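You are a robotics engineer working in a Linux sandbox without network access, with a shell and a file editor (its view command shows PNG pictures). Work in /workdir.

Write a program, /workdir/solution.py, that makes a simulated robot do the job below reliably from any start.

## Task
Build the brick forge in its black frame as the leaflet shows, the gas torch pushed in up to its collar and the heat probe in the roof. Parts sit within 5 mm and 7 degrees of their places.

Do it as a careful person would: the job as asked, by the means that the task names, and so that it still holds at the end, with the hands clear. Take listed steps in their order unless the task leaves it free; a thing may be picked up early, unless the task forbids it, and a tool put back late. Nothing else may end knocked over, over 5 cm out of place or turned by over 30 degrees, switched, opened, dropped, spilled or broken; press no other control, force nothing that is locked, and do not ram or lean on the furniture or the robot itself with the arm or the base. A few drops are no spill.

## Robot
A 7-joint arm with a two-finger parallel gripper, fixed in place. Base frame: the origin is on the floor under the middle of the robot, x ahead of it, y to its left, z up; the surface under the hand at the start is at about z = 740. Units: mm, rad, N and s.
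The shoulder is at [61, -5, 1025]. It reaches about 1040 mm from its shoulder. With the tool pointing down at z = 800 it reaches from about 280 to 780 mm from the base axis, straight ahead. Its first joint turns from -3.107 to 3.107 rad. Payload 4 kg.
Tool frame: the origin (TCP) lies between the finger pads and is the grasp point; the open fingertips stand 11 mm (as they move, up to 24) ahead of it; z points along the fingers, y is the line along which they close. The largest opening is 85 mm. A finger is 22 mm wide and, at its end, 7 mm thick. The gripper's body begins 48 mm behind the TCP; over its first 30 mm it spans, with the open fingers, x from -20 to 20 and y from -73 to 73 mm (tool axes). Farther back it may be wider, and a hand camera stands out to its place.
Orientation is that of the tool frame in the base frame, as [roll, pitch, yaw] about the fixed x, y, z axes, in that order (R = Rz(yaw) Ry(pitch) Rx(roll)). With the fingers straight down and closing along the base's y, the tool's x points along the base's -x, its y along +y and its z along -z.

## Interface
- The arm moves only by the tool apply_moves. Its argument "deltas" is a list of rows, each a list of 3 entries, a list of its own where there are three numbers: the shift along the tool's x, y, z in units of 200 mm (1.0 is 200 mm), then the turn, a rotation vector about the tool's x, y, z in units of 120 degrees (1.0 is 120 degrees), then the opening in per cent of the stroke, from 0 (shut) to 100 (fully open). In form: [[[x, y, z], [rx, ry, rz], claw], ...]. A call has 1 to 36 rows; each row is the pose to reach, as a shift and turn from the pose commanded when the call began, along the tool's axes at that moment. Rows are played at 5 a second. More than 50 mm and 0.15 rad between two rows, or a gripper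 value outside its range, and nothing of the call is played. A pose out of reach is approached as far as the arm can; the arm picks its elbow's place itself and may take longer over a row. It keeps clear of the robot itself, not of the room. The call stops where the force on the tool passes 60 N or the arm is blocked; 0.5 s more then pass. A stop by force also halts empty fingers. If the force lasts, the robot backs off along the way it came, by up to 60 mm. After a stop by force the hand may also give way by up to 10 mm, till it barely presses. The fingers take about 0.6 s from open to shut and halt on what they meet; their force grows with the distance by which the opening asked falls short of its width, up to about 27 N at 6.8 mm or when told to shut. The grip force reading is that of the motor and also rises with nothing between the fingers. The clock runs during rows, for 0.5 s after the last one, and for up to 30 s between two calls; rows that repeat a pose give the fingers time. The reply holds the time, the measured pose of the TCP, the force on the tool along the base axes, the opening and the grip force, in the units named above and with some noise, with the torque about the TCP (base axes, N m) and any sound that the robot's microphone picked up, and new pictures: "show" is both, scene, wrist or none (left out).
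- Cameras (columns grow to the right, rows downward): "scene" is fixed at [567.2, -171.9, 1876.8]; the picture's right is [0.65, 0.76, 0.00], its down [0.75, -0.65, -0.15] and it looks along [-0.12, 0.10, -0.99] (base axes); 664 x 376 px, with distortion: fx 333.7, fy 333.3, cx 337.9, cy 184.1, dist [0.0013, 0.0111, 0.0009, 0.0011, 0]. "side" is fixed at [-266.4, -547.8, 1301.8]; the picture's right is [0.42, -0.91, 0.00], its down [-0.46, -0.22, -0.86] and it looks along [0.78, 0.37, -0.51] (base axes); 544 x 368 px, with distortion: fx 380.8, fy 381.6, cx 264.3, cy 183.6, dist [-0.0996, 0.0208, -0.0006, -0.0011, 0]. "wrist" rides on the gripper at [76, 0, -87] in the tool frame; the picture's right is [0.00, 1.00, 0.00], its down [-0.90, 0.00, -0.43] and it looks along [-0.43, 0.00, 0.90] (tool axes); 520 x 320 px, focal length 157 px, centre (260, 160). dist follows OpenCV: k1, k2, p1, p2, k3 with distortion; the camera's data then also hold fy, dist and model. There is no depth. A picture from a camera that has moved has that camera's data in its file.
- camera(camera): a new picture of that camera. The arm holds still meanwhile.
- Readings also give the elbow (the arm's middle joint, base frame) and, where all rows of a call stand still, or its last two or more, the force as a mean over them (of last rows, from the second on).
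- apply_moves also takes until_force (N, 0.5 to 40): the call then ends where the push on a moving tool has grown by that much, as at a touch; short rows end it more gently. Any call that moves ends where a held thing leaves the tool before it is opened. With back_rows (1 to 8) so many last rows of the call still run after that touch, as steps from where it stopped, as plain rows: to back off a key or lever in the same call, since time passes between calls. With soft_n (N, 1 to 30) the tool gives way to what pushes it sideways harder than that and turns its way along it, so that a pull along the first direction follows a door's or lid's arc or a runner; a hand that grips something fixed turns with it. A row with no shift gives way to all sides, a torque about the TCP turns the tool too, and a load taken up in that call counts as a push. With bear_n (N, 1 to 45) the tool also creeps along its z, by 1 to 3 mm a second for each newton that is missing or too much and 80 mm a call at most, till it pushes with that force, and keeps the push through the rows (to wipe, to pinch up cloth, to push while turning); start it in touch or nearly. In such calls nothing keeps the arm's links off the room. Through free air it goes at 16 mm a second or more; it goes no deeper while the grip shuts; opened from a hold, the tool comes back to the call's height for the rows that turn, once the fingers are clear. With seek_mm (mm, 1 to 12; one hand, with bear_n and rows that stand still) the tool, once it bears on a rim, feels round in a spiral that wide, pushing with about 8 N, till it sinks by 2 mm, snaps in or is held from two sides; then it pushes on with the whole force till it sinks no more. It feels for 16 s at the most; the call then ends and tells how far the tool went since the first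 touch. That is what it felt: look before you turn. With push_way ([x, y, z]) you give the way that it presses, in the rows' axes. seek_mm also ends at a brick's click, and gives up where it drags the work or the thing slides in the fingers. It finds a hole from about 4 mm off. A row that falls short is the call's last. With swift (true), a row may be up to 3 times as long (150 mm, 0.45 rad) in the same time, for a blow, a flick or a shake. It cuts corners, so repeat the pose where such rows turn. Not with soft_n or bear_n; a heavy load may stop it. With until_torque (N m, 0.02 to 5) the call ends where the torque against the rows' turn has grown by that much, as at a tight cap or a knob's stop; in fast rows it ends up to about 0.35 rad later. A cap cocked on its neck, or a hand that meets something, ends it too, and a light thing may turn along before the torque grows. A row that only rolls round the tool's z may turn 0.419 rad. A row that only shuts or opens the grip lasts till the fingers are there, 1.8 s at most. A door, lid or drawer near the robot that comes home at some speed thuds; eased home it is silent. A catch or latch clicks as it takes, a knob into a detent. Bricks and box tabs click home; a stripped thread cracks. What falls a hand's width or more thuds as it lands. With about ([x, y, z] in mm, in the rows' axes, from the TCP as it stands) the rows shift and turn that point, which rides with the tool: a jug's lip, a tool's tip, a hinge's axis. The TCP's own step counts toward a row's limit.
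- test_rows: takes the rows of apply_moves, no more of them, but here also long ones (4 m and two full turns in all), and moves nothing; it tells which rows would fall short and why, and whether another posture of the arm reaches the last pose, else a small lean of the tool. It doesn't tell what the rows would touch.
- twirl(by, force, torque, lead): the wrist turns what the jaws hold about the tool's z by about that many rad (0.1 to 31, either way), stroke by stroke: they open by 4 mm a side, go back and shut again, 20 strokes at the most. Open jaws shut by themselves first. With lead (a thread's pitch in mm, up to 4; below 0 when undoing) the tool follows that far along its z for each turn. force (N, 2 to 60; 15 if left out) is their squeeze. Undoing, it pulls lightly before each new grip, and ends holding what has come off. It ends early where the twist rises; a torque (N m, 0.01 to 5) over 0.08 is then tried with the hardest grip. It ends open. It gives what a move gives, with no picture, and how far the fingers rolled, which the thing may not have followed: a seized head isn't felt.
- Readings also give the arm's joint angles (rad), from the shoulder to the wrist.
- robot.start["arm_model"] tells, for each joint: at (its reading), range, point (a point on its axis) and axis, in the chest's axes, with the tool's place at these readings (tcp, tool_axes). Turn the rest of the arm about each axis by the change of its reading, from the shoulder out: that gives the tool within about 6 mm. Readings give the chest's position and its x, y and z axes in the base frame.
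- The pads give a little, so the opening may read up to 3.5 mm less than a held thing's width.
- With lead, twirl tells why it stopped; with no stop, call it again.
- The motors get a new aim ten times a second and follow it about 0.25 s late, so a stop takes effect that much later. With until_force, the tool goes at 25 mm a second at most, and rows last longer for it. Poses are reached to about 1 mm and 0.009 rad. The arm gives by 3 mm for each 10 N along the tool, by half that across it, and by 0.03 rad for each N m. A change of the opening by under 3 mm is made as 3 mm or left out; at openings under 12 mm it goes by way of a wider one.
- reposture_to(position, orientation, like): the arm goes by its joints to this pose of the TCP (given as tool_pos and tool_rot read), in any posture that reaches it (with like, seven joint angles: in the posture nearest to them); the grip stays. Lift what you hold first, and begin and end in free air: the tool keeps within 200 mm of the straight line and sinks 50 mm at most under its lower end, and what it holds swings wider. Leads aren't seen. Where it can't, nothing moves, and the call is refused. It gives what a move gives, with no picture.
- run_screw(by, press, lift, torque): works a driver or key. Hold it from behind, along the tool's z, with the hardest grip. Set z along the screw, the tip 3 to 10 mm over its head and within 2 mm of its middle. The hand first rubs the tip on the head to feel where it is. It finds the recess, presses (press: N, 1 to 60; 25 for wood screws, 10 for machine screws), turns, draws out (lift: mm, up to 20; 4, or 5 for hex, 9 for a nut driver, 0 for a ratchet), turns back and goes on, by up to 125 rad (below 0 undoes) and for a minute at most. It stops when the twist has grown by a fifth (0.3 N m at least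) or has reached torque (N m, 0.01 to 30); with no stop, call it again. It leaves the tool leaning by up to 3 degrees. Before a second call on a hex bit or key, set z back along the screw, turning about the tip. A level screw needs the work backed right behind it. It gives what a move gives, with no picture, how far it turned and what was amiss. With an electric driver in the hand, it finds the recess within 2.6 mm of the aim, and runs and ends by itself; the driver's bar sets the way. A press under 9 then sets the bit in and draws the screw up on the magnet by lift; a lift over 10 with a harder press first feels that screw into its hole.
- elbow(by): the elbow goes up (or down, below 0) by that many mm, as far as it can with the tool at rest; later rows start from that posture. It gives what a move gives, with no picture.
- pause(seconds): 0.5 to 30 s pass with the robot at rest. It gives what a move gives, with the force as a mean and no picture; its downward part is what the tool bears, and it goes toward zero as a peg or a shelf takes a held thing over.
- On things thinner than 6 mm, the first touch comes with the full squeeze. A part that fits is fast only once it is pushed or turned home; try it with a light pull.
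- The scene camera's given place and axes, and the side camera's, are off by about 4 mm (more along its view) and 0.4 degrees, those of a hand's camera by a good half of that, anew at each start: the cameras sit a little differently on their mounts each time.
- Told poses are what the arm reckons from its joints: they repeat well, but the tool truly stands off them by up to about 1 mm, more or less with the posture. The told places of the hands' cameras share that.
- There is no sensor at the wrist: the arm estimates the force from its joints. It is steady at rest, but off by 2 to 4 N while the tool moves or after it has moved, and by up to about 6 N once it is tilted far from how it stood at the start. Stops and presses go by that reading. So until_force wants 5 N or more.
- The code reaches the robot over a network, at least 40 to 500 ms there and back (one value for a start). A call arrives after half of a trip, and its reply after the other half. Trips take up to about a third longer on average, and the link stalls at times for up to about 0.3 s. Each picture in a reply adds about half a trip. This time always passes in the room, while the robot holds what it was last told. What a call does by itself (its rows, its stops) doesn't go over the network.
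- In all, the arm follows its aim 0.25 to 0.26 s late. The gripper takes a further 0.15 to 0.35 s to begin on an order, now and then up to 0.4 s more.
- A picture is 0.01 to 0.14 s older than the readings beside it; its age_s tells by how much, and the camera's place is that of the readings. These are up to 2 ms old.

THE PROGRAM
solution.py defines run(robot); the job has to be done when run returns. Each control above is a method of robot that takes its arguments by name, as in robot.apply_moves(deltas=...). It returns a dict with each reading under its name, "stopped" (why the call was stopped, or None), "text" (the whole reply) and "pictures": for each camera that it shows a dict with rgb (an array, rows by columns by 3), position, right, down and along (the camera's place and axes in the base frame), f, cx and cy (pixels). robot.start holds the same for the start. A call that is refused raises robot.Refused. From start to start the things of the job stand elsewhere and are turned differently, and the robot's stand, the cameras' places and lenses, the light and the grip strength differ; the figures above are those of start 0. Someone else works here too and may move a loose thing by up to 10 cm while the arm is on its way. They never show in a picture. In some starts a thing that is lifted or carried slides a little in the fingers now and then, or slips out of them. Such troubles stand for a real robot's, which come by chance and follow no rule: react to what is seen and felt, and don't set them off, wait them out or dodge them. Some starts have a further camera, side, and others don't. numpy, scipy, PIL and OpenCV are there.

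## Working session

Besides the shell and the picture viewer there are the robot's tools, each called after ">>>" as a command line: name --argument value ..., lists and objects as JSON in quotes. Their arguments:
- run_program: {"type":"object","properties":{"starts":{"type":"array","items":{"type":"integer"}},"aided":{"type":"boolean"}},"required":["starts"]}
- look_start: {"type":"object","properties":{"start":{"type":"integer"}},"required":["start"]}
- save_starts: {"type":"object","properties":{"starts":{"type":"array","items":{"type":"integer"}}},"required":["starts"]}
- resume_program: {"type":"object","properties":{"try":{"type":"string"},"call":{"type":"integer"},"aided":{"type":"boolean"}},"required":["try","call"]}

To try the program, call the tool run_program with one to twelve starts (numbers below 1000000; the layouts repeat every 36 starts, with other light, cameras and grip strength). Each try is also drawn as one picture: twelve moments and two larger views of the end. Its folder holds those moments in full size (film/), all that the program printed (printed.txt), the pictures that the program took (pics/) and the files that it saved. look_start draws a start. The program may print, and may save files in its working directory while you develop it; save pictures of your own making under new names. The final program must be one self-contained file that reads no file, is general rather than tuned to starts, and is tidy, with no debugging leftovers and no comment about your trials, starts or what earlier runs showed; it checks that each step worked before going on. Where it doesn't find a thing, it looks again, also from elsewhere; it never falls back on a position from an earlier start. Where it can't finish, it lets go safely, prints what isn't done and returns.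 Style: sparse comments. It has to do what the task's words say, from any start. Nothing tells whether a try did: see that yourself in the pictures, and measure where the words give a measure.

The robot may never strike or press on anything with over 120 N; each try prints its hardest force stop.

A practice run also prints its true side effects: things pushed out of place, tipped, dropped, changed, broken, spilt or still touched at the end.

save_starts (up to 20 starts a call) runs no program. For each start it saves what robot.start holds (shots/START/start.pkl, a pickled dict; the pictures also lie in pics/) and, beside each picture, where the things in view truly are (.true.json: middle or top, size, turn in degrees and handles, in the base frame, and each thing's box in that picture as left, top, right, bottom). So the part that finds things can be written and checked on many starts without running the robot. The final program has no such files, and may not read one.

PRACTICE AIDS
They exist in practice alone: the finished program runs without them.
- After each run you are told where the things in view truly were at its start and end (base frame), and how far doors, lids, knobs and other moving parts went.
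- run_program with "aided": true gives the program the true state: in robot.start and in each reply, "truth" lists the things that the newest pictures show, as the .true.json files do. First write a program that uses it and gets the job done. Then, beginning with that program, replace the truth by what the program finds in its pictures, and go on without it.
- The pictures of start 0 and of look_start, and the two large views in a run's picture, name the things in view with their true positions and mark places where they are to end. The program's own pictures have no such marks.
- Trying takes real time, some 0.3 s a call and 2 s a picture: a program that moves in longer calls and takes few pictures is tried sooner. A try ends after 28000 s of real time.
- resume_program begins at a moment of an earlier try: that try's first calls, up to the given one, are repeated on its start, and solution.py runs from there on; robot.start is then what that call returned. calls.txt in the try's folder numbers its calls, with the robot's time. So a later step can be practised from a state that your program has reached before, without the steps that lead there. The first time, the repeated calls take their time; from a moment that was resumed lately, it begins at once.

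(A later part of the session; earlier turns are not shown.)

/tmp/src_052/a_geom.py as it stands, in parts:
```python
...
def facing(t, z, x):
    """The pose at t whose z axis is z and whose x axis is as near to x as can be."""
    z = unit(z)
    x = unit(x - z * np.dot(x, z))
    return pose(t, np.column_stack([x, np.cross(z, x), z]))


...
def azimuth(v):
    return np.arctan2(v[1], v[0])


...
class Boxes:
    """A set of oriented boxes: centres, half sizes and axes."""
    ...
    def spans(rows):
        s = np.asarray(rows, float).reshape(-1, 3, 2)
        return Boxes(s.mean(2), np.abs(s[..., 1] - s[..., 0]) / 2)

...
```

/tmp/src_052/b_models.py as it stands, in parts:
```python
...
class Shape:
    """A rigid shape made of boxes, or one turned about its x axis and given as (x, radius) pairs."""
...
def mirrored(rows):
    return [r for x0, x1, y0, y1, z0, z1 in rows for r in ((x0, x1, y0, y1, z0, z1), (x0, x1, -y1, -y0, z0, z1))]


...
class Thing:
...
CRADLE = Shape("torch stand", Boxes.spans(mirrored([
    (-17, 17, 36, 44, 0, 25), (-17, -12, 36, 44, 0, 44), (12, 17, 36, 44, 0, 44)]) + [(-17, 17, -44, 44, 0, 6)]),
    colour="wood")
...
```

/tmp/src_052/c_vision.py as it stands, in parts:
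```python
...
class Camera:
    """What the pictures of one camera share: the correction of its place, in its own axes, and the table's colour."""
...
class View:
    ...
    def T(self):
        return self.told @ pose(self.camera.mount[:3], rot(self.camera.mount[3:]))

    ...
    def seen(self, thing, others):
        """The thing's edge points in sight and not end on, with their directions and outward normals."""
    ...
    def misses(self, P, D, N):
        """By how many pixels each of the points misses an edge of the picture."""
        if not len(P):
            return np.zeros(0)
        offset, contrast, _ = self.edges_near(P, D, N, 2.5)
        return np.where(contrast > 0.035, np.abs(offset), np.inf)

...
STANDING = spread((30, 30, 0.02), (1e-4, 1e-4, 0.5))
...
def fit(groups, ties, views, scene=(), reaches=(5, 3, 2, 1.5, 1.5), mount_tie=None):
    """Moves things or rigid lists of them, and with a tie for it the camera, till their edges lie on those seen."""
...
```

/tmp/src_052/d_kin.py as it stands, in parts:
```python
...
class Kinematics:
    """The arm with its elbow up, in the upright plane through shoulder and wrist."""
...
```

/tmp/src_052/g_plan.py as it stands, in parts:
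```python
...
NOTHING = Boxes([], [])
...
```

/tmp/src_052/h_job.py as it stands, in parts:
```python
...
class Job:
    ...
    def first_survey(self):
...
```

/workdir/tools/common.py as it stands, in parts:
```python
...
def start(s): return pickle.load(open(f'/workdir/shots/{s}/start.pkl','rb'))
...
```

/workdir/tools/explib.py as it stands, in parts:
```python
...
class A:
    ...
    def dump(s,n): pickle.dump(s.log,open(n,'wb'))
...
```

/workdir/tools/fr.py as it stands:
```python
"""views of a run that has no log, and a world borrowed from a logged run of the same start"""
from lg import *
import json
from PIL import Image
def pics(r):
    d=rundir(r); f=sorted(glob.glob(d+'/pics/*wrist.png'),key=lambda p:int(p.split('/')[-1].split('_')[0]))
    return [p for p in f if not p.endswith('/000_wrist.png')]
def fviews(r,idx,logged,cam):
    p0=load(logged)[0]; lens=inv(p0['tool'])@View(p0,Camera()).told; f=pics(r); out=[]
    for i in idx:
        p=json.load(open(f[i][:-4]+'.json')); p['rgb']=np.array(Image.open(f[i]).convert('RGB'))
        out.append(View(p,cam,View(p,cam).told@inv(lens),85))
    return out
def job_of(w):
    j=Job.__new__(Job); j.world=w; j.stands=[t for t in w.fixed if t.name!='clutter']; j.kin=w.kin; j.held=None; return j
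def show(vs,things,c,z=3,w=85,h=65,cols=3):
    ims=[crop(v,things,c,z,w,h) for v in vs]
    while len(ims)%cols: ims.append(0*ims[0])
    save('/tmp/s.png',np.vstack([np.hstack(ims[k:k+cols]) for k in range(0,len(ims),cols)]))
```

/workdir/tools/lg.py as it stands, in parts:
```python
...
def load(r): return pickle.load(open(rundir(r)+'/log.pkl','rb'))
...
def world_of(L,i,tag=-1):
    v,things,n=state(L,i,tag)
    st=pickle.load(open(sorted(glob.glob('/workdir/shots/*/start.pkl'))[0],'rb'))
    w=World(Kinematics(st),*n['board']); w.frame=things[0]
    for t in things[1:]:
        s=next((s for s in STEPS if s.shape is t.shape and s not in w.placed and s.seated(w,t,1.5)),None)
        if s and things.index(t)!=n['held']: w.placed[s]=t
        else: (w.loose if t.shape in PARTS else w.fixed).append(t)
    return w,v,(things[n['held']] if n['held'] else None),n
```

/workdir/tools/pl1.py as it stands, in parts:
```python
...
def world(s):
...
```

```bash
cd /workdir/runs/053_start14410; wc -l calls.txt; sed -n 1,5p calls.txt | cut -c1-250; grep -n "camera" calls.txt | awk '{print $1,$2,$3,$4}' | sed -n 50,140p | tr '\n' ';' | cut -c1-3000; ls pics | wc -l
```

```text
773 calls.txt
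1 7.2 s reposture_to
2 8.1 s apply_moves
3 9.2 s pause
4 9.3 s camera
5 12.7 s apply_moves
202:202 356.6 s camera;208:208 372.6 s camera;213:213 386.0 s camera;216:216 391.6 s camera;223:223 408.1 s camera;226:226 416.5 s camera;230:230 422.8 s camera;234:234 435.7 s camera;237:237 441.0 s camera;247:247 463.2 s camera;251:251 469.7 s camera;256:256 478.0 s camera;260:260 484.4 s camera;263:263 488.6 s camera;266:266 492.3 s camera;269:269 496.7 s camera;272:272 501.2 s camera;276:276 513.1 s camera;285:285 534.8 s camera;289:289 541.3 s camera;293:293 547.9 s camera;297:297 554.0 s camera;300:300 558.2 s camera;303:303 561.9 s camera;306:306 566.4 s camera;309:309 570.8 s camera;314:314 586.8 s camera;322:322 602.7 s camera;326:326 609.3 s camera;330:330 616.0 s camera;334:334 622.3 s camera;337:337 626.5 s camera;340:340 630.1 s camera;343:343 634.6 s camera;346:346 639.1 s camera;350:350 652.0 s camera;358:358 672.0 s camera;362:362 678.6 s camera;366:366 685.2 s camera;370:370 691.7 s camera;373:373 695.9 s camera;376:376 699.5 s camera;379:379 704.0 s camera;382:382 708.4 s camera;387:387 723.5 s camera;394:394 739.2 s camera;398:398 745.7 s camera;403:403 754.3 s camera;407:407 760.6 s camera;410:410 764.9 s camera;413:413 768.5 s camera;416:416 772.9 s camera;419:419 777.4 s camera;422:422 789.3 s camera;434:434 815.6 s camera;438:438 822.1 s camera;443:443 830.5 s camera;447:447 836.8 s camera;450:450 841.1 s camera;453:453 844.7 s camera;456:456 849.2 s camera;459:459 853.6 s camera;464:464 874.2 s camera;469:469 884.7 s camera;472:472 889.2 s camera;475:475 895.1 s camera;485:485 914.5 s camera;492:492 928.9 s camera;496:496 935.4 s camera;501:501 943.7 s camera;505:505 950.6 s camera;508:508 955.1 s camera;511:511 959.5 s camera;514:514 963.1 s camera;517:517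 967.4 s camera;522:522 983.1 s camera;527:527 993.7 s camera;530:530 998.2 s camera;537:537 1013.0 s camera;541:541 1019.5 s camera;545:545 1026.1 s camera;549:549 1033.0 s camera;552:552 1037.3 s camera;555:555 1040.9 s camera;558:558 1045.4 s camera;561:561 1049.8 s camera;565:565 1071.1 s camera;570:570 1082.5 s camera;578:578 1099.2 s camera;582:582 1105.8 s camera;587:587 1114.3 s camera;
372
```

View /workdir/runs/053_start14410/film.png

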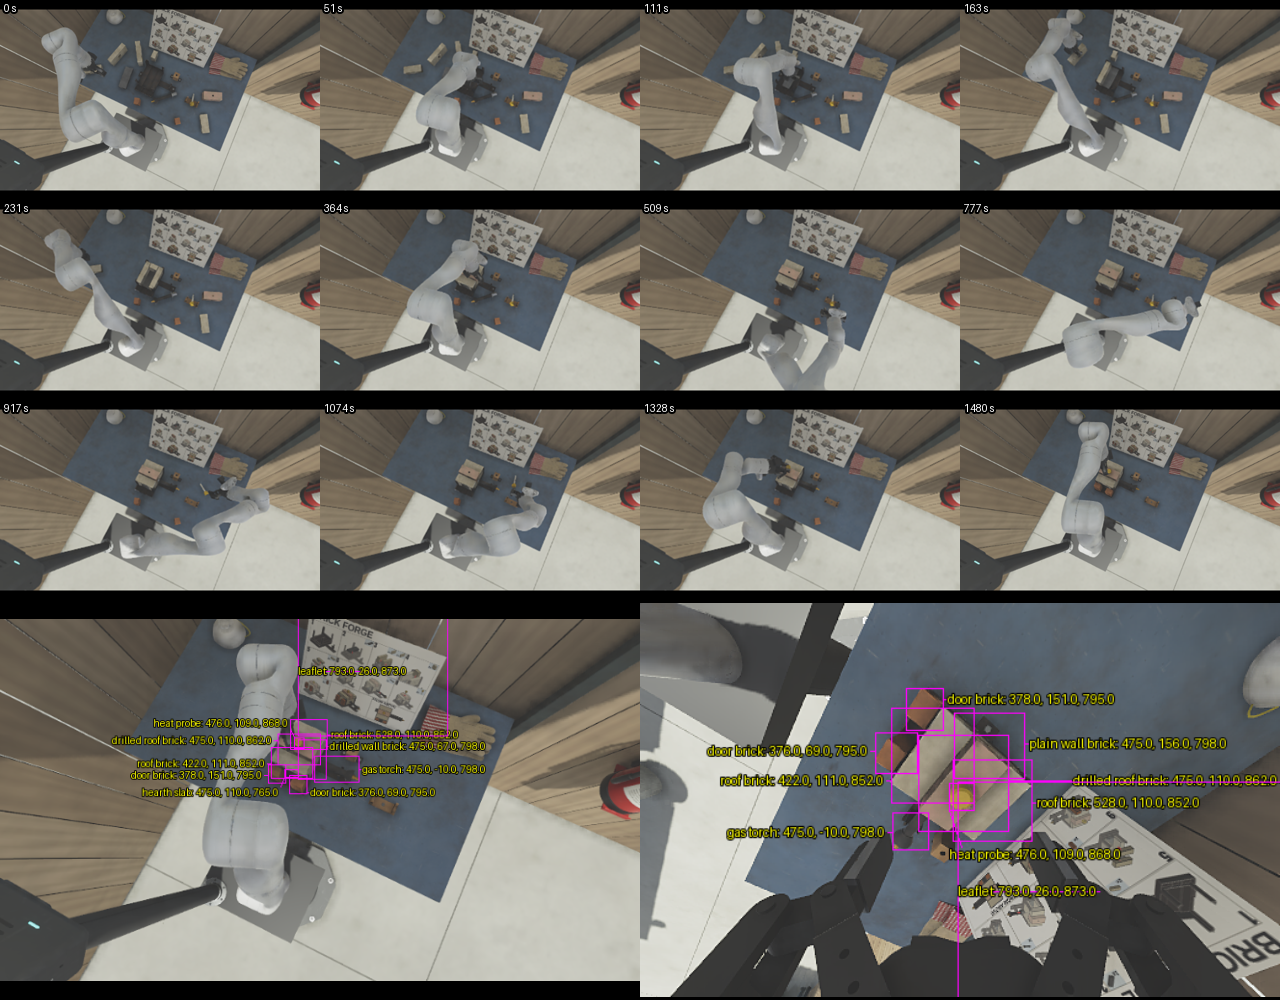

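```bash
cd /workdir/runs/053_start14410; sed -n 238,252p calls.txt; python3 - <<'EOF'
import glob,cv2,numpy as np
calls=[int(l.split()[0]) for l in open('calls.txt') if 'camera' in l]
f=sorted(glob.glob('pics/*wrist.png'),key=lambda p:int(p.split('/')[-1].split('_')[0]))
f=[p for p in f if not p.endswith('/000_wrist.png')]
print(len(f),len(calls))
ims=[]
for c in (247,285,322,358,394,434,464,469,472,475,485,522):
    im=cv2.imread(f[calls.index(c)]); print(c,calls.index(c),f[calls.index(c)])
    im=cv2.resize(im[40:240,140:380],None,fx=2,fy=2,interpolation=cv2.INTER_CUBIC)
    im=np.uint8(255*(im/255)**0.7)
    cv2.putText(im,str(c),(4,16),0,0.6,(0,255,0),1); ims.append(im)
cv2.imwrite('/tmp/s.png',np.vstack([np.hstack(ims[k:k+3]) for k in range(0,12,3)]))
EOF
```

```text
238 444.9 s apply_moves
239 448.7 s apply_moves
240 449.9 s apply_moves
241 452.4 s apply_moves
242 455.5 s apply_moves
243 457.8 s apply_moves
244 460.0 s apply_moves
245 461.9 s elbow
246 463.0 s pause
247 463.2 s camera
248 466.0 s apply_moves
249 468.4 s apply_moves
250 469.6 s pause
251 469.7 s camera
252 472.5 s apply_moves
183 183
247 58 pics/285_wrist.png
285 67 pics/325_wrist.png
322 76 pics/365_wrist.png
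358 85 pics/403_wrist.png
394 94 pics/441_wrist.png
434 103 pics/482_wrist.png
464 111 pics/514_wrist.png
469 112 pics/519_wrist.png
472 113 pics/522_wrist.png
475 114 pics/525_wrist.png
485 115 pics/535_wrist.png
522 124 pics/574_wrist.png
```

View /tmp/s.png

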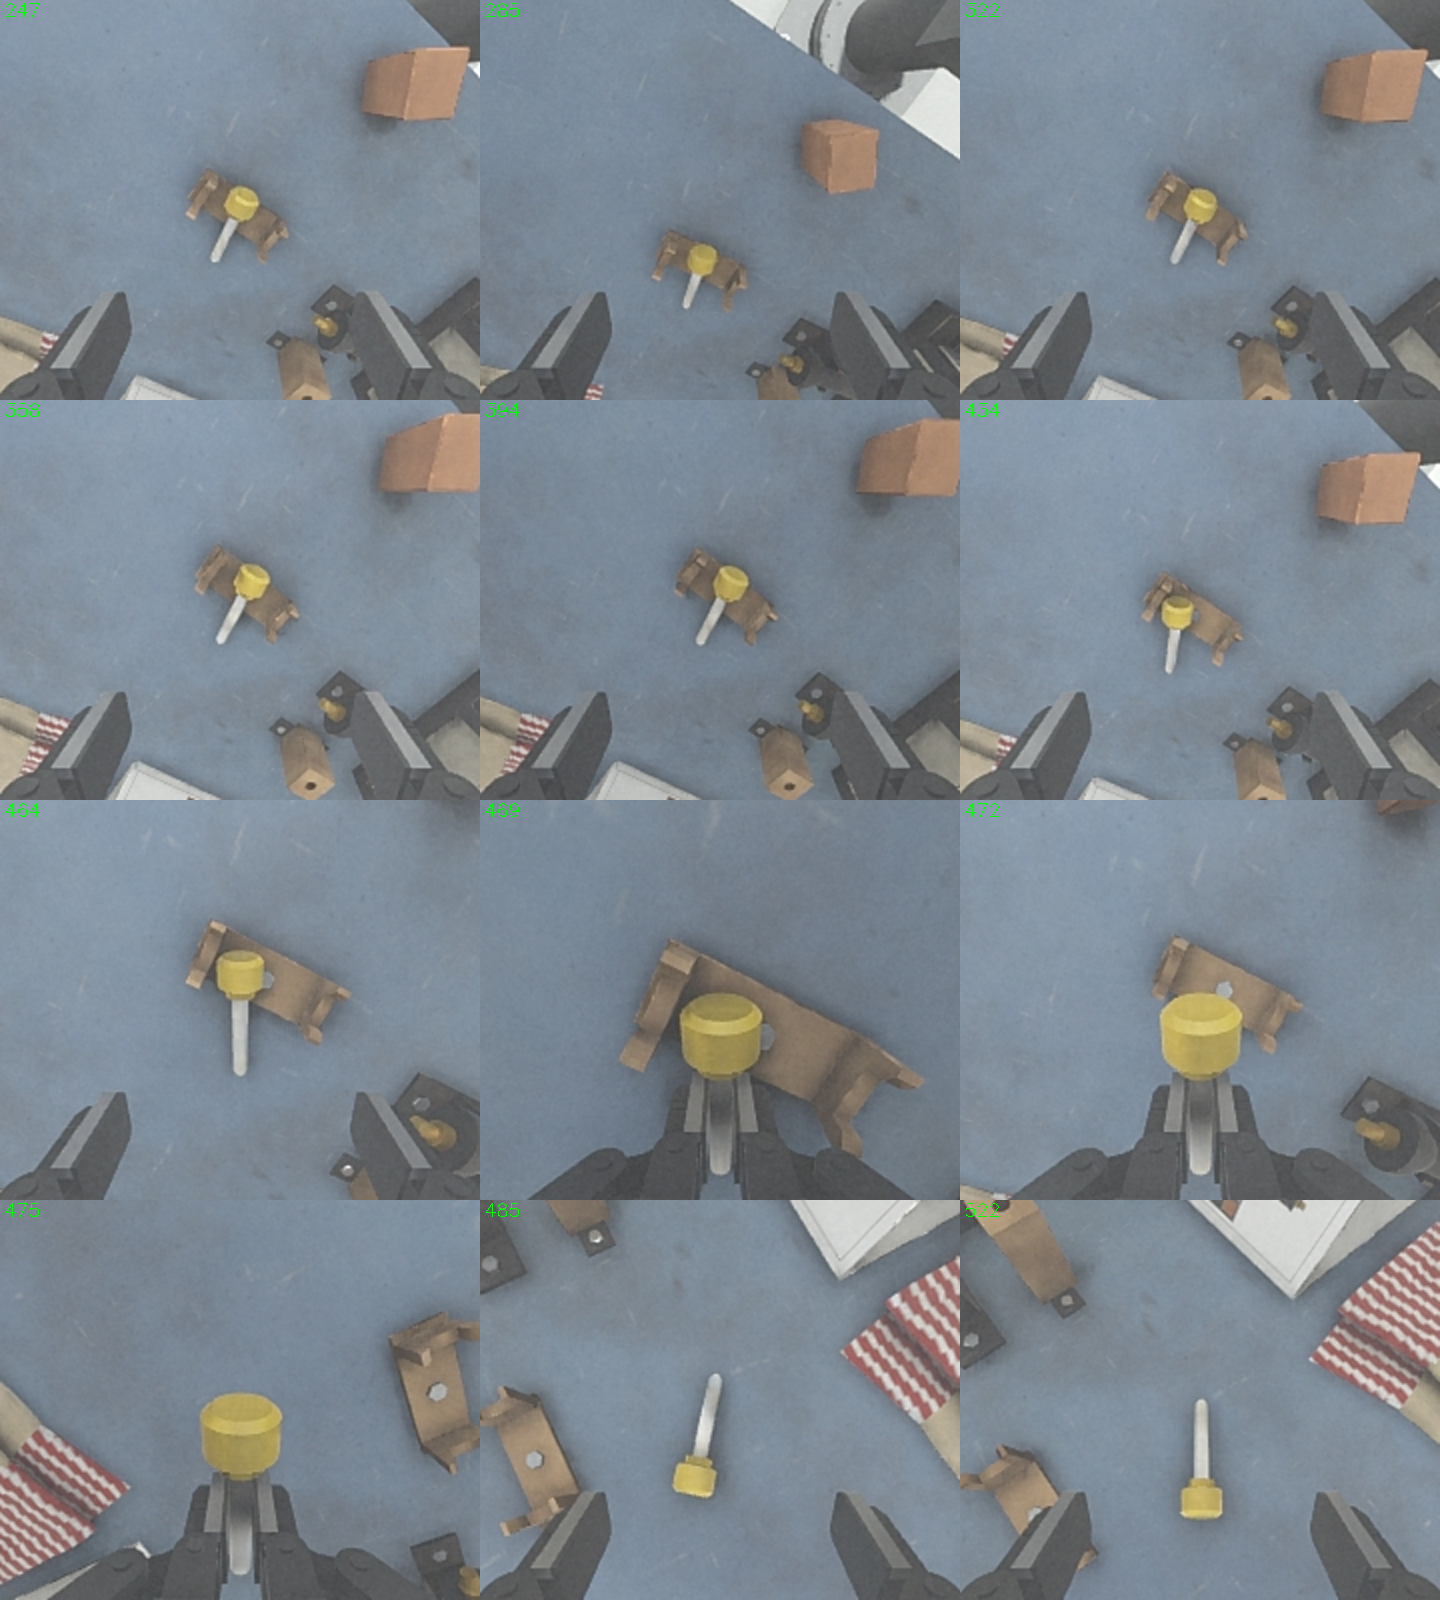

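```bash
cd /workdir/tools; sed -n '/def cradle/,/^    def /p' ../src/e_detect.py; grep -n "CRADLE" -A3 ../src/b_models.py; cat sv.py | head -40; cat > rp.py <<'EOF'
"""replays the first survey of a run without a log"""
from fr import *
def replay(r,logged):
    st=pickle.load(open(sorted(glob.glob('/workdir/shots/*/start.pkl'))[0],'rb'))
    cam=Camera(); views=iter(fviews(r,range(30),logged,cam))
    j=Job.__new__(Job); j.kin=Kinematics(st)
    j.world=j.span=j.home=j.held=j.grip=j.G=j.width=None; j.stands,j.harmless,j.cleared,j.searches=[],[],False,0
    class A: pass
    j.arm=A(); j.arm.camera=cam; j.arm.look=lambda: next(views); j.arm.aimed=lambda eye,z,x: facing(eye,z,x)
    j.travel=lambda *a: None
    first=fviews(r,range(5),logged,cam)
    a=[azimuth(v.tool[:3,3]-j.kin.shoulder) for v in first]
    j.table_span=lambda: np.array([min(a)-0.2,max(a)+0.2])
    j.look_round=lambda places:[next(views) for _ in places]
    j.first_survey()
    return j,cam
EOF
cat > /tmp/t.py <<'EOF'
from rp import *
j,cam=replay('053_start14410','051_start3610')
for t in j.world.things: print(t.name,np.round(t.at),np.round(np.degrees(azimuth(t.T[:3,0]))))
vs=fviews('053_start14410',[58,67,85,111],'051_start3610',cam)
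show(vs,j.world.things,np.array([464,-210,754.]),5,60,45,2)
EOF
python3 - < /tmp/t.py
```

```text
    def cradle(self, torch):
        """The torch's stand; a torch that lies level and high beside the frame hides it."""
        if torch and abs(torch.at[2] - TABLE - CRADLED) < 7 and abs(torch.T[2, 0]) < 0.1:
            thing = Thing(CRADLE, flat(*apply(torch.T, 2 * EX)[:2], azimuth(torch.T[:3, 0]) + np.pi / 2))
            if self.room_for(thing):
                return self.add(thing)
        return self.fixture(CRADLE, CRADLE.boxes, 8)

    def leftovers(self):
142:CRADLED = 36.0
143-FRAME = Shape("frame", Boxes.spans(mirrored([
144-    (-117, 80, 61.5, 64.5, 0, RIM), (-77, 77, 28.3, 62, 0, LEDGE), (-115, -79, 16.5, 19.5, 0, 23.5),
145-    (63.5, 80, 61.5, 64.5, 0, POST), (77, 80, 49, 64.5, 0, POST),
--
151:CRADLE = Shape("torch stand", Boxes.spans(mirrored([
152-    (-17, 17, 36, 44, 0, 25), (-17, -12, 36, 44, 0, 44), (12, 17, 36, 44, 0, 44)]) + [(-17, 17, -44, 44, 0, 6)]),
153-    colour="wood")
154-LEAFLET = Shape("leaflet", Boxes([0, 0, 151], [1, 210, 151]).at(pose(R=rot(EY * 0.506))), outline_only=True)
from lib import *
import sys
def survey(s):
    f=sorted(glob.glob(f'/workdir/runs/*_start{s}/survey.pkl'))[-1]
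    return pickle.load(open(f,'rb'))
SH={'hearth slab':HEARTH,'plain wall brick':WALL,'drilled wall brick':WALL,'back brick':BACK,'roof brick':ROOF,'door brick':DOOR,'drilled roof brick':CROWN}
def true_things(tr):
    out=[]
    for t in tr:
        if t['name'] in SH:
            c=t['centre']; th=Thing(SH[t['name']],pose(c,rot(EZ*np.radians(t['yaw']+90)))); th.tname=t['name']; out.append(th)
    return out
def views(s):
    cam=Camera(); V=[View(p,cam,p['tool'],min(85,p['opening'])) for p in survey(s)]
    a,r=np.meshgrid(np.linspace(-2,2,140),np.linspace(350,800,40))
    cam.learn_table(V,np.stack([r*np.cos(a),r*np.sin(a),740+0*r],-1))
    return V
HAVE=sorted({int(f.split('start')[1].split('/')[0]) for f in glob.glob('/workdir/runs/*/survey.pkl')})
def overlay(v,things,z=1.5,col=(255,0,0)):
    im=cv2.resize(np.uint8(v.rgb),None,fx=z,fy=z,interpolation=cv2.INTER_CUBIC)
    for t in things:
        P=v.seen(t,Boxes.join(o.boxes for o in things if o is not t).grown(-.3))[0]
        if len(P):
            uv=np.int32((v.project(P)[0]+.5)*z); im[uv[:,1],uv[:,0]]=col
            if z>=2: im[uv[:,1]-1,uv[:,0]]=col; im[uv[:,1],uv[:,0]-1]=col
    return im
def close_views():
    E=pickle.load(open('/workdir/runs/005_start29/e2.pkl','rb')); cam=Camera(); cam.mount[:]=(-0.5,-1.7,1.3,0.0035,0.005,0); cam.table=views(29)[0].camera.table
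    return [View(p,cam,pose(p['tool_pos'],Rotation.from_euler('xyz',p['tool_rot']).as_matrix()),85) for p in E]
def crop(v,things,c,z=4,w=65,h=55):
    uv=v.project(np.array([c]))[0][0]; im=overlay(v,things,z)
    im=np.uint8(255*(im/255)**0.75); im=np.pad(im,((h*z,h*z),(w*z,w*z),(0,0))); u,vv=np.int32(np.clip(uv,0,[519,319])*z)
    return im[vv:vv+2*h*z,u:u+2*w*z]
frame [474. 110. 740.] -0.0
leaflet [698.  17. 740.] 3.0
probe stand [554. -46. 740.] -0.0
torch stand [ 445. -212.  740.] 0.0
clutter [ 789. -339.  740.] 10.0
clutter [796. 568. 740.] 90.0
clutter [819. 219. 740.] 90.0
clutter [ 852. -161.  740.] 90.0
wall brick [523. 387. 778.] 168.0
wall brick [593. 256. 778.] 33.0
drilled roof brick [ 535. -317.  766.] 21.0
roof brick [359. 498. 756.] 34.0
roof brick [ 348. -344.  756.] 121.0
hearth slab [403. 267. 751.] 8.0
door brick [ 283. -175.  781.] 126.0
door brick [286. 114. 781.] 107.0
back brick [627. 154. 770.] 94.0
heat probe [ 464. -211.  755.] 12.0
gas torch [392. -31. 759.] -45.0
```

View /tmp/s.png

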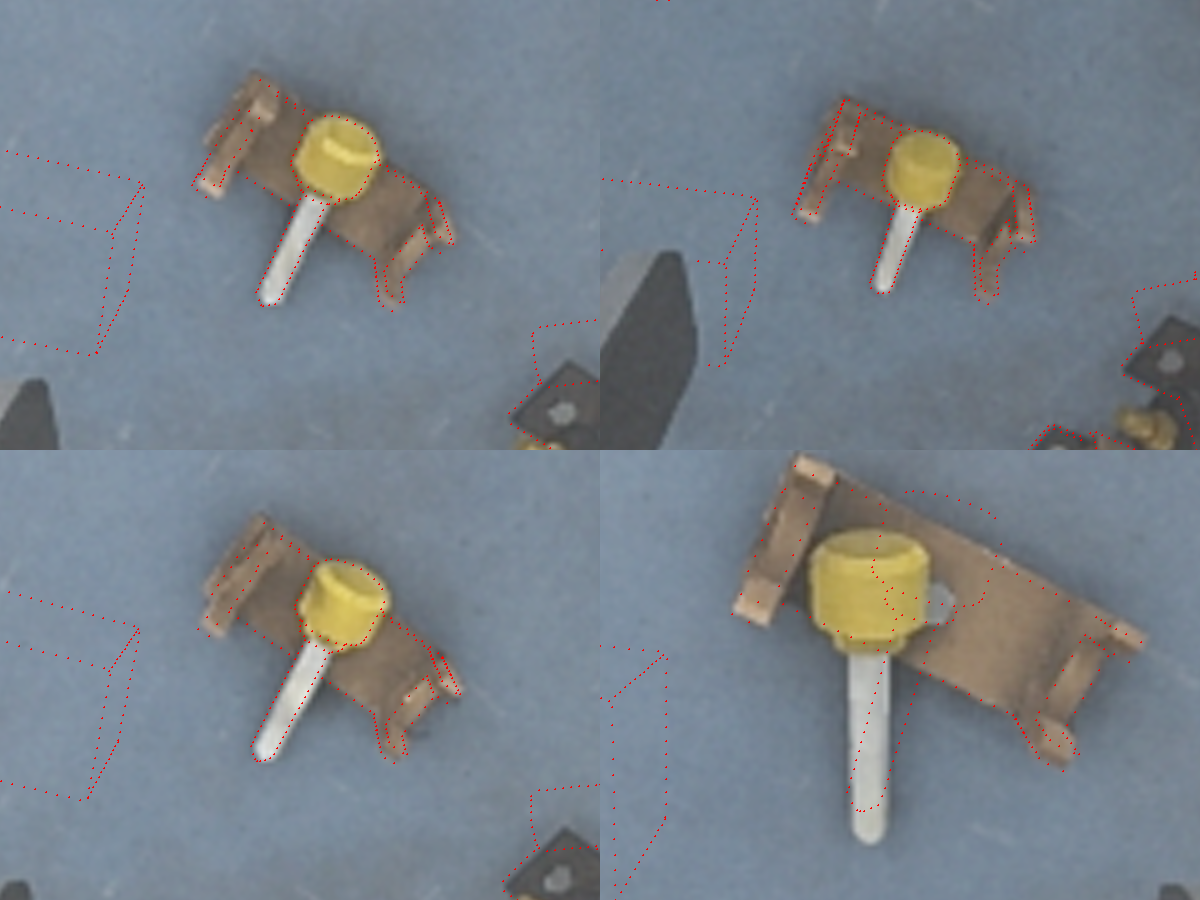

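```bash
cd /workdir/tools; cat > /tmp/t.py <<'EOF'
from rp import *
j,cam=replay('053_start14410','051_start3610')
c=[t for t in j.world.things if t.shape is CRADLE]
pickle.dump((c[0].T,cam.mount,cam.table),open('/tmp/cr.pkl','wb'))
vs=fviews('053_start14410',[111,112,113,114,115,124],'051_start3610',cam)
show(vs,c,np.array([445,-212,760.]),3,85,60,2)
EOF
python3 - < /tmp/t.py
```

```text
(no output)
```

View /tmp/s.png

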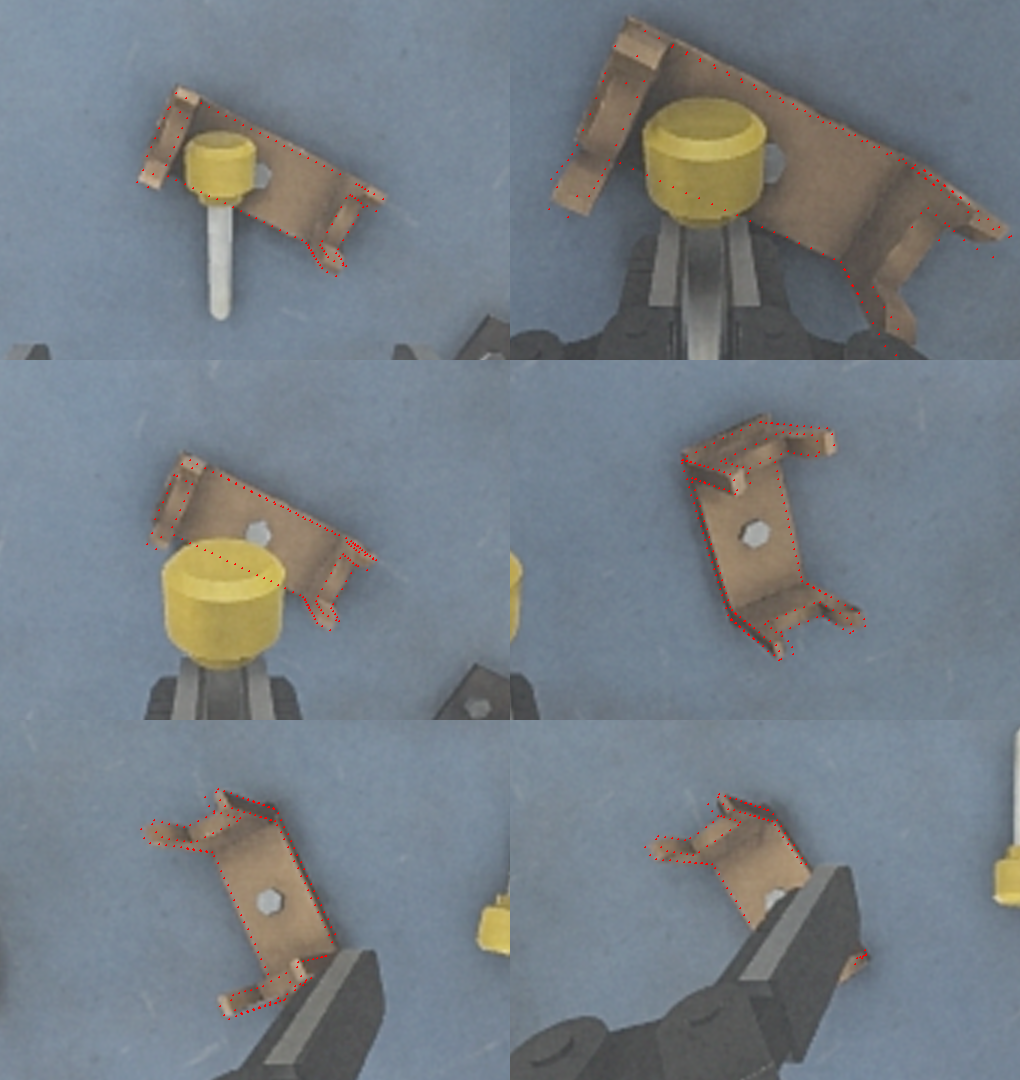

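```bash
cd /workdir/tools; sed -n '/^class View/,/^def fit/p' ../src/c_vision.py | head -150
```

```text
class View:
    def __init__(self, picture, camera, tool=None, opening=85.0):
        self.rgb = picture["rgb"].astype(np.float32)
        self.told = pose(picture["position"], np.column_stack([picture[k] for k in ("right", "down", "along")]))
        self.focal = np.array([picture["f"], picture.get("fy") or picture["f"]])
        self.centre = np.array([picture["cx"], picture["cy"]]) - 0.5
        self.dist = picture.get("dist")
        self.camera, self.tool, self.maps, self.grain = camera, tool, {}, grain(self.rgb)
        self.blind = Boxes([], []) if tool is None else hand(round(opening), False).grown(1.0).at(tool)
        blur = np.clip(7.5 * self.grain / (np.median(self.rgb) + 1), 0.6, 1.5)
        self.log = np.log(cv2.GaussianBlur(self.rgb, (0, 0), blur) + 2)
        self.tone = self.log @ TONE.T
        self.open = self.uncovered(self.blind, np.ones(self.rgb.shape[:2], np.uint8))

    @property
    def T(self):
        return self.told @ pose(self.camera.mount[:3], rot(self.camera.mount[3:]))

    def uncovered(self, boxes, mask):
        mask = mask.copy()
        for corners in boxes.corners():
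            if (apply(inv(self.T), corners)[:, 2] > 0).any():
                uv = np.clip(self.project(corners)[0], -5000, 5000)
                cv2.fillConvexPoly(mask, cv2.convexHull(np.int32(uv + 0.5)), 0)
        return mask

    def depths(self, boxes):
        """For each pixel the distance to the nearest of the boxes."""
        depth, eye = np.full(self.open.shape, 1e4, np.float32), self.T[:3, 3]
        for k in range(len(boxes.c)):
            v, u = np.nonzero(self.uncovered(boxes.pick([k]), self.open) < self.open)
            rays = unit(np.column_stack([(np.column_stack([u, v]) - self.centre) / self.focal, np.ones(len(u))]))
            depth[v, u] = np.minimum(depth[v, u], boxes.pick([k]).entry(eye, apply(self.T, rays)))
        return depth

    def like(self, colour, lit=False):
        """For each pixel, from 0 to 1, how well it matches the colour; with lit, as on a face turned up.

        An overexposed channel may be as bright as the others ask for."""
        if colour == "any":
            return 1 - self.like("table")
        if (colour, lit) not in self.maps:
            light, shade, tolerance = PALETTE[colour]
            scale = np.float32([0.09, tolerance, 0.3 * tolerance + 0.002])
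            d = self.log - np.float32(np.linalg.solve(TONE, self.camera.table + light))
            d = np.where(self.log > np.log(252), d.max(2, keepdims=True), d) @ TONE.T / scale
            way = np.float32(np.subtract(shade, light)) / scale
            d -= np.clip(d @ way / (way @ way), 0, 0.2 if lit else 1)[..., None] * way
            self.maps[colour, lit] = 1 / (1 + ((d * d).sum(2) / 6) ** 3)
        return self.maps[colour, lit]

    def project(self, P):
        """Pixels of the points, and which of them fall in the picture."""
        c = apply(inv(self.T), P)
        xy = c[..., :2] / np.maximum(c[..., 2:], 1.0)
        r2 = (xy ** 2).sum(-1, keepdims=True)
        if self.dist is not None:
            k1, k2, p1, p2, k3 = self.dist
            x, y = xy[..., :1], xy[..., 1:]
            xy = xy * (1 + r2 * (k1 + r2 * (k2 + r2 * k3))) + np.concatenate(
                [2 * p1 * x * y + p2 * (r2 + 2 * x * x), p1 * (r2 + 2 * y * y) + 2 * p2 * x * y], -1)
        uv = xy * self.focal + self.centre
        within = (uv > 2).all(-1) & (uv < np.array(self.rgb.shape[1::-1]) - 3).all(-1)
        return uv, within & (c[..., 2] > 20) & (r2[..., 0] < 4)

    def sample(self, image, P, mask=None):
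        """The image's values where the points fall, and which of them the hand or the mask leaves in sight."""
        uv, within = self.project(P)
        u, v = np.moveaxis(np.where(within[..., None], uv + 0.5, 0).astype(int), -1, 0)
        return image[v, u], within & ((self.open if mask is None else mask)[v, u] > 0)

    def seen(self, thing, others):
        """The thing's edge points in sight and not end on, with their directions and outward normals."""
        eye = self.T[:3, 3]
        P, D, N = thing.shape.contour(apply(inv(thing.T), eye), thing.T[2, :3])
        P, D, N = apply(thing.T, P), D @ thing.T[:3, :3].T, N @ thing.T[:3, :3].T
        keep = self.project(P)[1] & (np.abs((unit(P - eye) * D).sum(1)) < 0.95)
        keep[keep] = ~self.blind.hide(eye, P[keep])
        keep[keep] = ~others.hide(eye, P[keep])
        return P[keep], D[keep], N[keep]

    def edges_near(self, P, D, N, reach):
        """For each point the picture's best edge within reach pixels: offset, contrast over the grain, and normal."""
        uv = self.project(P)[0]
        along = unit(self.project(P + D)[0] - uv)
        across = along[:, ::-1] * [1, -1]
        across *= np.sign(((self.project(P + 0.5 * N)[0] - uv) * across).sum(1, keepdims=True))
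        s = np.arange(-reach - 1, reach + 1.01, 0.5)
        line = 0
        for a in (-1.2, 0, 1.2):
            q = (uv[:, None] + across[:, None] * s[:, None] + a * along[:, None]).astype(np.float32)
            line = line + cv2.remap(self.rgb, q[..., 0], q[..., 1], cv2.INTER_CUBIC, borderMode=cv2.BORDER_REPLICATE)
        g = np.sqrt(np.maximum(strength(line[:, 2:] - line[:, :-2]) ** 2 - (1.5 * self.grain) ** 2, 0))
        g /= line.mean((1, 2))[:, None] + 30
        s = s[1:-1]
        peak = np.pad((g[:, 1:-1] >= g[:, :-2]) & (g[:, 1:-1] > g[:, 2:]), ((0, 0), (1, 1)))
        j = np.clip((peak * np.sqrt(g) * np.exp(-0.6 * (s / reach) ** 2)).argmax(1), 1, len(s) - 2)
        i = np.arange(len(j))
        a, b, c = g[i, j - 1], g[i, j], g[i, j + 1]
        offset = s[j] + 0.5 * np.clip((a - c) / (2 * (a - 2 * b + c) - 1e-9), -1, 1)
        return offset, b * peak[i, j], across

    def misses(self, P, D, N):
        """By how many pixels each of the points misses an edge of the picture."""
        if not len(P):
            return np.zeros(0)
        offset, contrast, _ = self.edges_near(P, D, N, 2.5)
        return np.where(contrast > 0.035, np.abs(offset), np.inf)

    def on_edges(self, P, D, N):
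        return (self.misses(P, D, N) < 1).sum()

    def misfit(self, thing, others, about, reach):
        """The edge points' offsets in pixels, their weights, and how they change with the thing and the camera."""
        P, D, N = self.seen(thing, others)
        if len(P) < 4:
            return np.zeros((0, 12)), np.zeros(0), np.zeros(0)
        offset, contrast, across = self.edges_near(P, D, N, reach)
        uv = self.project(P)[0]
        g = np.column_stack([((self.project(P + 0.1 * e)[0] - uv) * across).sum(1) * 10 for e in np.eye(3)])
        eye, R = self.T[:3, 3], self.T[:3, :3]
        J = np.hstack([g, np.cross(P - about, g), -g @ R, -np.cross(P - eye, g) @ R])
        return J, np.clip(contrast / 0.08 - 0.25, 0, 1) / (1 + (offset / (0.3 * reach)) ** 2), offset


def spread(shift, turn, axes=np.eye(3), lever=(0, 0, 0)):
    """The stiffness that ties a fit to its first guess, from the spreads expected along and about the axes.

    The lever leads from the thing's middle to the point whose shift is meant."""
    A = np.kron(np.eye(2), axes.T)
    A[:3, 3:] = axes.T @ np.cross(np.eye(3), lever).T
    return A.T @ np.diag(np.r_[np.broadcast_to(shift, 3), np.broadcast_to(turn, 3)] ** -2.0) @ A


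STANDING = spread((30, 30, 0.02), (1e-4, 1e-4, 0.5))
FREE = spread(15.0, 0.2)


def fit(groups, ties, views, scene=(), reaches=(5, 3, 2, 1.5, 1.5), mount_tie=None):
```

```bash
cd /workdir/tools; sed -n '/^def fit/,$p' ../src/c_vision.py; sed -n 1,135p ../src/b_models.py
```

```text
def fit(groups, ties, views, scene=(), reaches=(5, 3, 2, 1.5, 1.5), mount_tie=None):
    """Moves things or rigid lists of them, and with a tie for it the camera, till their edges lie on those seen."""
    groups = [g if isinstance(g, list) else [g] for g in groups]
    everything = list(dict.fromkeys(itertools.chain(scene, *groups)))
    first = [g[0].T for g in groups]
    mount, n = views[0].camera.mount, 6 * len(groups)
    for reach in reaches:
        H, b = np.zeros((n + 6, n + 6)), np.zeros(n + 6)
        for k, group in enumerate(groups):
            own = slice(6 * k, 6 * k + 6)
            index = np.r_[own, n:n + 6]
            for thing in group:
                others = Boxes.join(o.boxes for o in everything if o is not thing).grown(-0.3)
                for view in views:
                    J, w, offset = view.misfit(thing, others, group[0].at, reach)
                    H[np.ix_(index, index)] += (J.T * w) @ J
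                    b[index] += (J.T * w) @ offset
            H[own, own] += ties[k]
            b[own] -= ties[k] @ np.r_[group[0].at - first[k][:3, 3], rotvec(group[0].T[:3, :3] @ first[k][:3, :3].T)]
        if mount_tie is not None:
            H[n:, n:] += mount_tie
            b[n:] -= mount_tie @ mount
            x = np.linalg.solve(H, b)
            mount += x[n:]
        else:
            x = np.linalg.solve(H[:n, :n], b[:n])
        for group, d in zip(groups, x.reshape(-1, 6)):
            about = group[0].at
            for thing in group:
                thing.T = shifted(turned(thing.T, d[3:], about), d[:3])


def edge_count(thing, views, scene):
    """How many of the thing's edge points lie on an edge in the pictures, and how many are in sight."""
    others = Boxes.join(o.boxes for o in scene if o is not thing).grown(-0.3)
    seen = [view.seen(thing, others) for view in views]
    return sum(view.on_edges(*points) for view, points in zip(views, seen)), sum(len(points[0]) for points in seen)


def support(thing, views, scene):
    good, total = edge_count(thing, views, scene)
    return good / max(total + 5, 30)


# ---------------------------------------------------------------- shapes

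class Shape:
    """A rigid shape made of boxes, or one turned about its x axis and given as (x, radius) pairs."""

    def __init__(self, name, boxes=None, profile=None, colour=None, marks=(), rests=(), outline_only=False):
        self.name, self.colour, self.marks, self.rests, self.outline_only = name, colour, marks, rests, outline_only
        self.profile = None if profile is None else np.array(profile, float)
        self.is_round = profile is not None
        self.chamfer = 1.5 if rests else 0.0
        if profile is None:
            self.boxes = boxes
            self.edges = box_edges(boxes)
            return
        spans = []
        for (a, ra), (b, rb) in zip(profile, profile[1:]):
            cuts = np.linspace(0, 1, 2 + int(abs(rb - ra) // 4))
            for f, g in zip(cuts, cuts[1:]) if b > a else ():
                r = max(ra + f * (rb - ra), ra + g * (rb - ra))
                spans.append((a + f * (b - a), a + g * (b - a), -r, r, -r, r))
        square = Boxes.spans(spans)
        slim = Boxes(square.c, square.h * [1, 0.97, 0.5])
        self.boxes = Boxes.join(slim.at(pose(R=rot(EX * k * np.pi / 4))) for k in range(4))

    def inside(self, P):
        x, r = self.profile.T
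        return np.hypot(P[..., 1], P[..., 2]) < np.interp(P[..., 0], x + 1e-6 * np.arange(len(x)), r, 0, 0) - 0.25

    def end_on(self, eye):
        """Whether the eye looks along a long shape, so that its end hides the rest."""
        if self.is_round:
            return unit(eye - EX * self.profile[0, 0] * 0.8)[0] < -0.92
        half = self.boxes.h[0]
        return half.max() > 50 and np.delete(np.abs(eye) - half, half.argmax()).max() < 20

    def hides(self, eye, P):
        if not self.is_round:
            return self.boxes.grown(-0.15).hide(eye, P)
        steps = np.r_[0.7:10:0.7, 10:90:2.0]
        return self.inside(P[:, None] + unit(eye - P)[:, None] * steps[:, None]).any(1)

    def contour(self, eye, up):
        """The edge points that an eye, given in the shape's axes, sees; their directions and outward normals."""
        if not self.is_round:
            P, D, N1, N2 = self.edges
            a, b = ((unit(eye - P) * N).sum(1) for N in (N1, N2))
            keep = (np.maximum(a, b) > 0.05) & ((a * b < 0) | (not self.outline_only))
            # A chamfer shows its outer rim in the outline, and its shaded rim between two faces.
            share = np.where(a * b < 0, np.abs(a) > np.abs(b), 0.5 + (N1 - N2) @ up / 2).clip(0, 1)[:, None]
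            cut, N = self.chamfer * (share * N1 + (1 - share) * N2), N1 + N2
        else:
            P, D, N = self.round_contour(eye)
            keep, cut = np.ones(len(P), bool), 0
        keep[keep] = ~self.hides(eye, P[keep])
        P, D, N = (P - cut)[keep], D[keep], N[keep]
        across = unit(np.cross(D, eye - P))
        N = across * np.sign((across * N).sum(1, keepdims=True))
        if self.outline_only:
            keep = ~self.boxes.hide(eye, eye + 3 * (P + 2.0 * N - eye))
            P, D, N = P[keep], D[keep], N[keep]
        return P, D, N

    def round_contour(self, eye):
        rows = []
        off, bearing = max(np.hypot(eye[1], eye[2]), 1e-6), np.arctan2(eye[2], eye[1])
        for (a, ra), (b, rb) in zip(self.profile, self.profile[1:]):
            if b - a >= 4:
                slope, n = (rb - ra) / (b - a), int((b - a) // 3)
                for x in a + (np.arange(n) + 0.5) * (b - a) / n:
                    r = ra + slope * (x - a)
                    c = (r + slope * (eye[0] - x)) / off
                    for phi in (bearing + np.arccos(c), bearing - np.arccos(c)) if abs(c) < 1 else ():
                        out = np.array([0, np.cos(phi), np.sin(phi)])
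                        rows.append([EX * x + r * out, unit(EX + slope * out), out - slope * EX])
        for before, (x, r), after in zip(self.profile, self.profile[1:], self.profile[2:]):
            u, v = unit((x, r) - before), unit(after - (x, r))
            if u[0] * v[1] - u[1] * v[0] < -0.3:
                for phi in np.linspace(0, 2 * np.pi, max(8, int(2 * r)), endpoint=False):
                    out = np.array([0, np.cos(phi), np.sin(phi)])
                    p, n1, n2 = EX * x + r * out, u[0] * out - u[1] * EX, v[0] * out - v[1] * EX
                    if np.dot(eye - p, n1) * np.dot(eye - p, n2) < 0:
                        rows.append([p, np.cross(EX, out), n1 + n2])
        return np.array(rows).reshape(-1, 3, 3).transpose(1, 0, 2)


def brick(name, size, colour):
    half = np.array(size) / 2
    turns = [rot(w * np.pi / 2) for w in (0 * EX, EX, EY, 2 * EX, -EX, -EY)]
    rests = [pose(EZ * (np.abs(R[2]) @ half), R) for R in turns]
    return Shape(name, Boxes([0, 0, 0], half), colour=colour, rests=rests)


def mirrored(rows):
    return [r for x0, x1, y0, y1, z0, z1 in rows for r in ((x0, x1, y0, y1, z0, z1), (x0, x1, -y1, -y0, z0, z1))]


EYE = (76, 0, -87)


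def fingertip(opening):
    """How far the fingertips stand ahead of the TCP."""
    return np.sqrt(57.3 ** 2 - (opening / 2 - 5.5) ** 2) - 32.9


@functools.lru_cache(maxsize=None)
def hand(opening, camera=True):
    """The gripper, its camera and the wrist in the tool frame."""
    h, tip = opening / 2, fingertip(opening)
    root, joint = np.array([0, 13.2, -77.5]), np.array([0, h + 7.5, tip - 44.5])
    crank = np.array([0, 30.6, -83.5]) + rot(EX * (0.7 - np.arcsin((h - 5.5) / 57.3))) @ [0, 31.5, -3.75]
    heel = joint + [0, 18, -6.5]
    links = [(root, joint, 19.5, 6), (crank, heel, 13.5, 5.5), (heel, joint + [0, 0, 8], 13.5, 5.5),
             (crank, np.array([0, 30.6, -83.5]), 12, 7)]
    side = Boxes.join([Boxes((a + b) / 2, [wide, thick, np.linalg.norm(b - a) / 2 + 0.7 * thick],
                             facing(a, b - a, EX)[:3, :3]) for a, b, wide, thick in links]
                      + [Boxes.spans([(-11, 11, h, h + 7.5, tip - 20, tip), (-11, 11, h, h + 9, tip - 38, tip - 20)])])
    body = [(-37, 37, -20, 20, -90, -65.5), (-35, 35, -40, 40, -105, -72)]
    if camera:
        body += [(-38, 38, -44, 44, -150, -88), (36, 98, -23, 23, -125, -76), (-47, 47, -47, 47, -330, -145),
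                 (30, 85, -48, 48, -205, -145)]
    return Boxes.join([side, side.at(pose(R=rot(EZ * np.pi))), Boxes.spans(body)])


class Thing:
    def __init__(self, shape, T):
        self.shape, self.T, self.name = shape, T, shape.name
        self.hole = np.zeros(2)

    @property
    def boxes(self):
        return self.shape.boxes.at(self.T)

    @property
```

```bash
cd /workdir/tools; cat > /tmp/t.py <<'EOF'
from rp import *
T,mount,table=pickle.load(open('/tmp/cr.pkl','rb')); cam=Camera(); cam.mount[:]=mount; cam.table=table
vs=fviews('053_start14410',[111,112,113,114,115,124,116,117,118,125,126,127],'051_start3610',cam)
def shape(p):
    w,yi,yo,h1,h2,wi,base=p
    return Shape('c',Boxes.spans(mirrored([(-w,w,yi,yo,0,h1),(-w,-wi,yi,yo,0,h2),(wi,w,yi,yo,0,h2)])+[(-w,w,-yo,yo,0,base)]))
def score(p):
    t=Thing(shape(p),T); fit([t],[STANDING],vs,[],(3,2,1.5))
    m=np.concatenate([v.misses(*v.seen(t,NOTHING)) for v in vs])
    return np.exp(-(m/0.7)**2).mean(),t
p=np.array([17,34,42,25,44,11,6.]); best,t=score(p); print(score([17,36,44,25,44,12,6])[0],best)
for st in (1,1,1,0.5,0.5):
    for k in range(7):
        for s in (st,-st):
            while True:
                q=p.copy(); q[k]+=s; sc,tt=score(q)
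                if sc>best: best,p,t=sc,q,tt
                else: break
    print(p,round(best,3),t.at)
show(vs[:6],[t],np.array([445,-212,760.]),3,85,60,2)
EOF
python3 - < /tmp/t.py
```

```text
0.42736581108881566 0.4177435068388072
[18. 35. 43. 25. 45. 12.  5.] 0.614 [ 443.86488371 -211.76356388  739.99960409]
[18. 35. 43. 24. 46. 12.  5.] 0.615 [ 443.84354187 -211.64991712  740.00240456]
[18. 35. 43. 24. 46. 12.  5.] 0.615 [ 443.84354187 -211.64991712  740.00240456]
[18.  35.5 43.  24.5 46.  12.5  5. ] 0.622 [ 443.85917436 -211.7310918   740.00084183]
[18.  35.5 43.  24.5 46.  12.5  5. ] 0.622 [ 443.85917436 -211.7310918   740.00084183]
```

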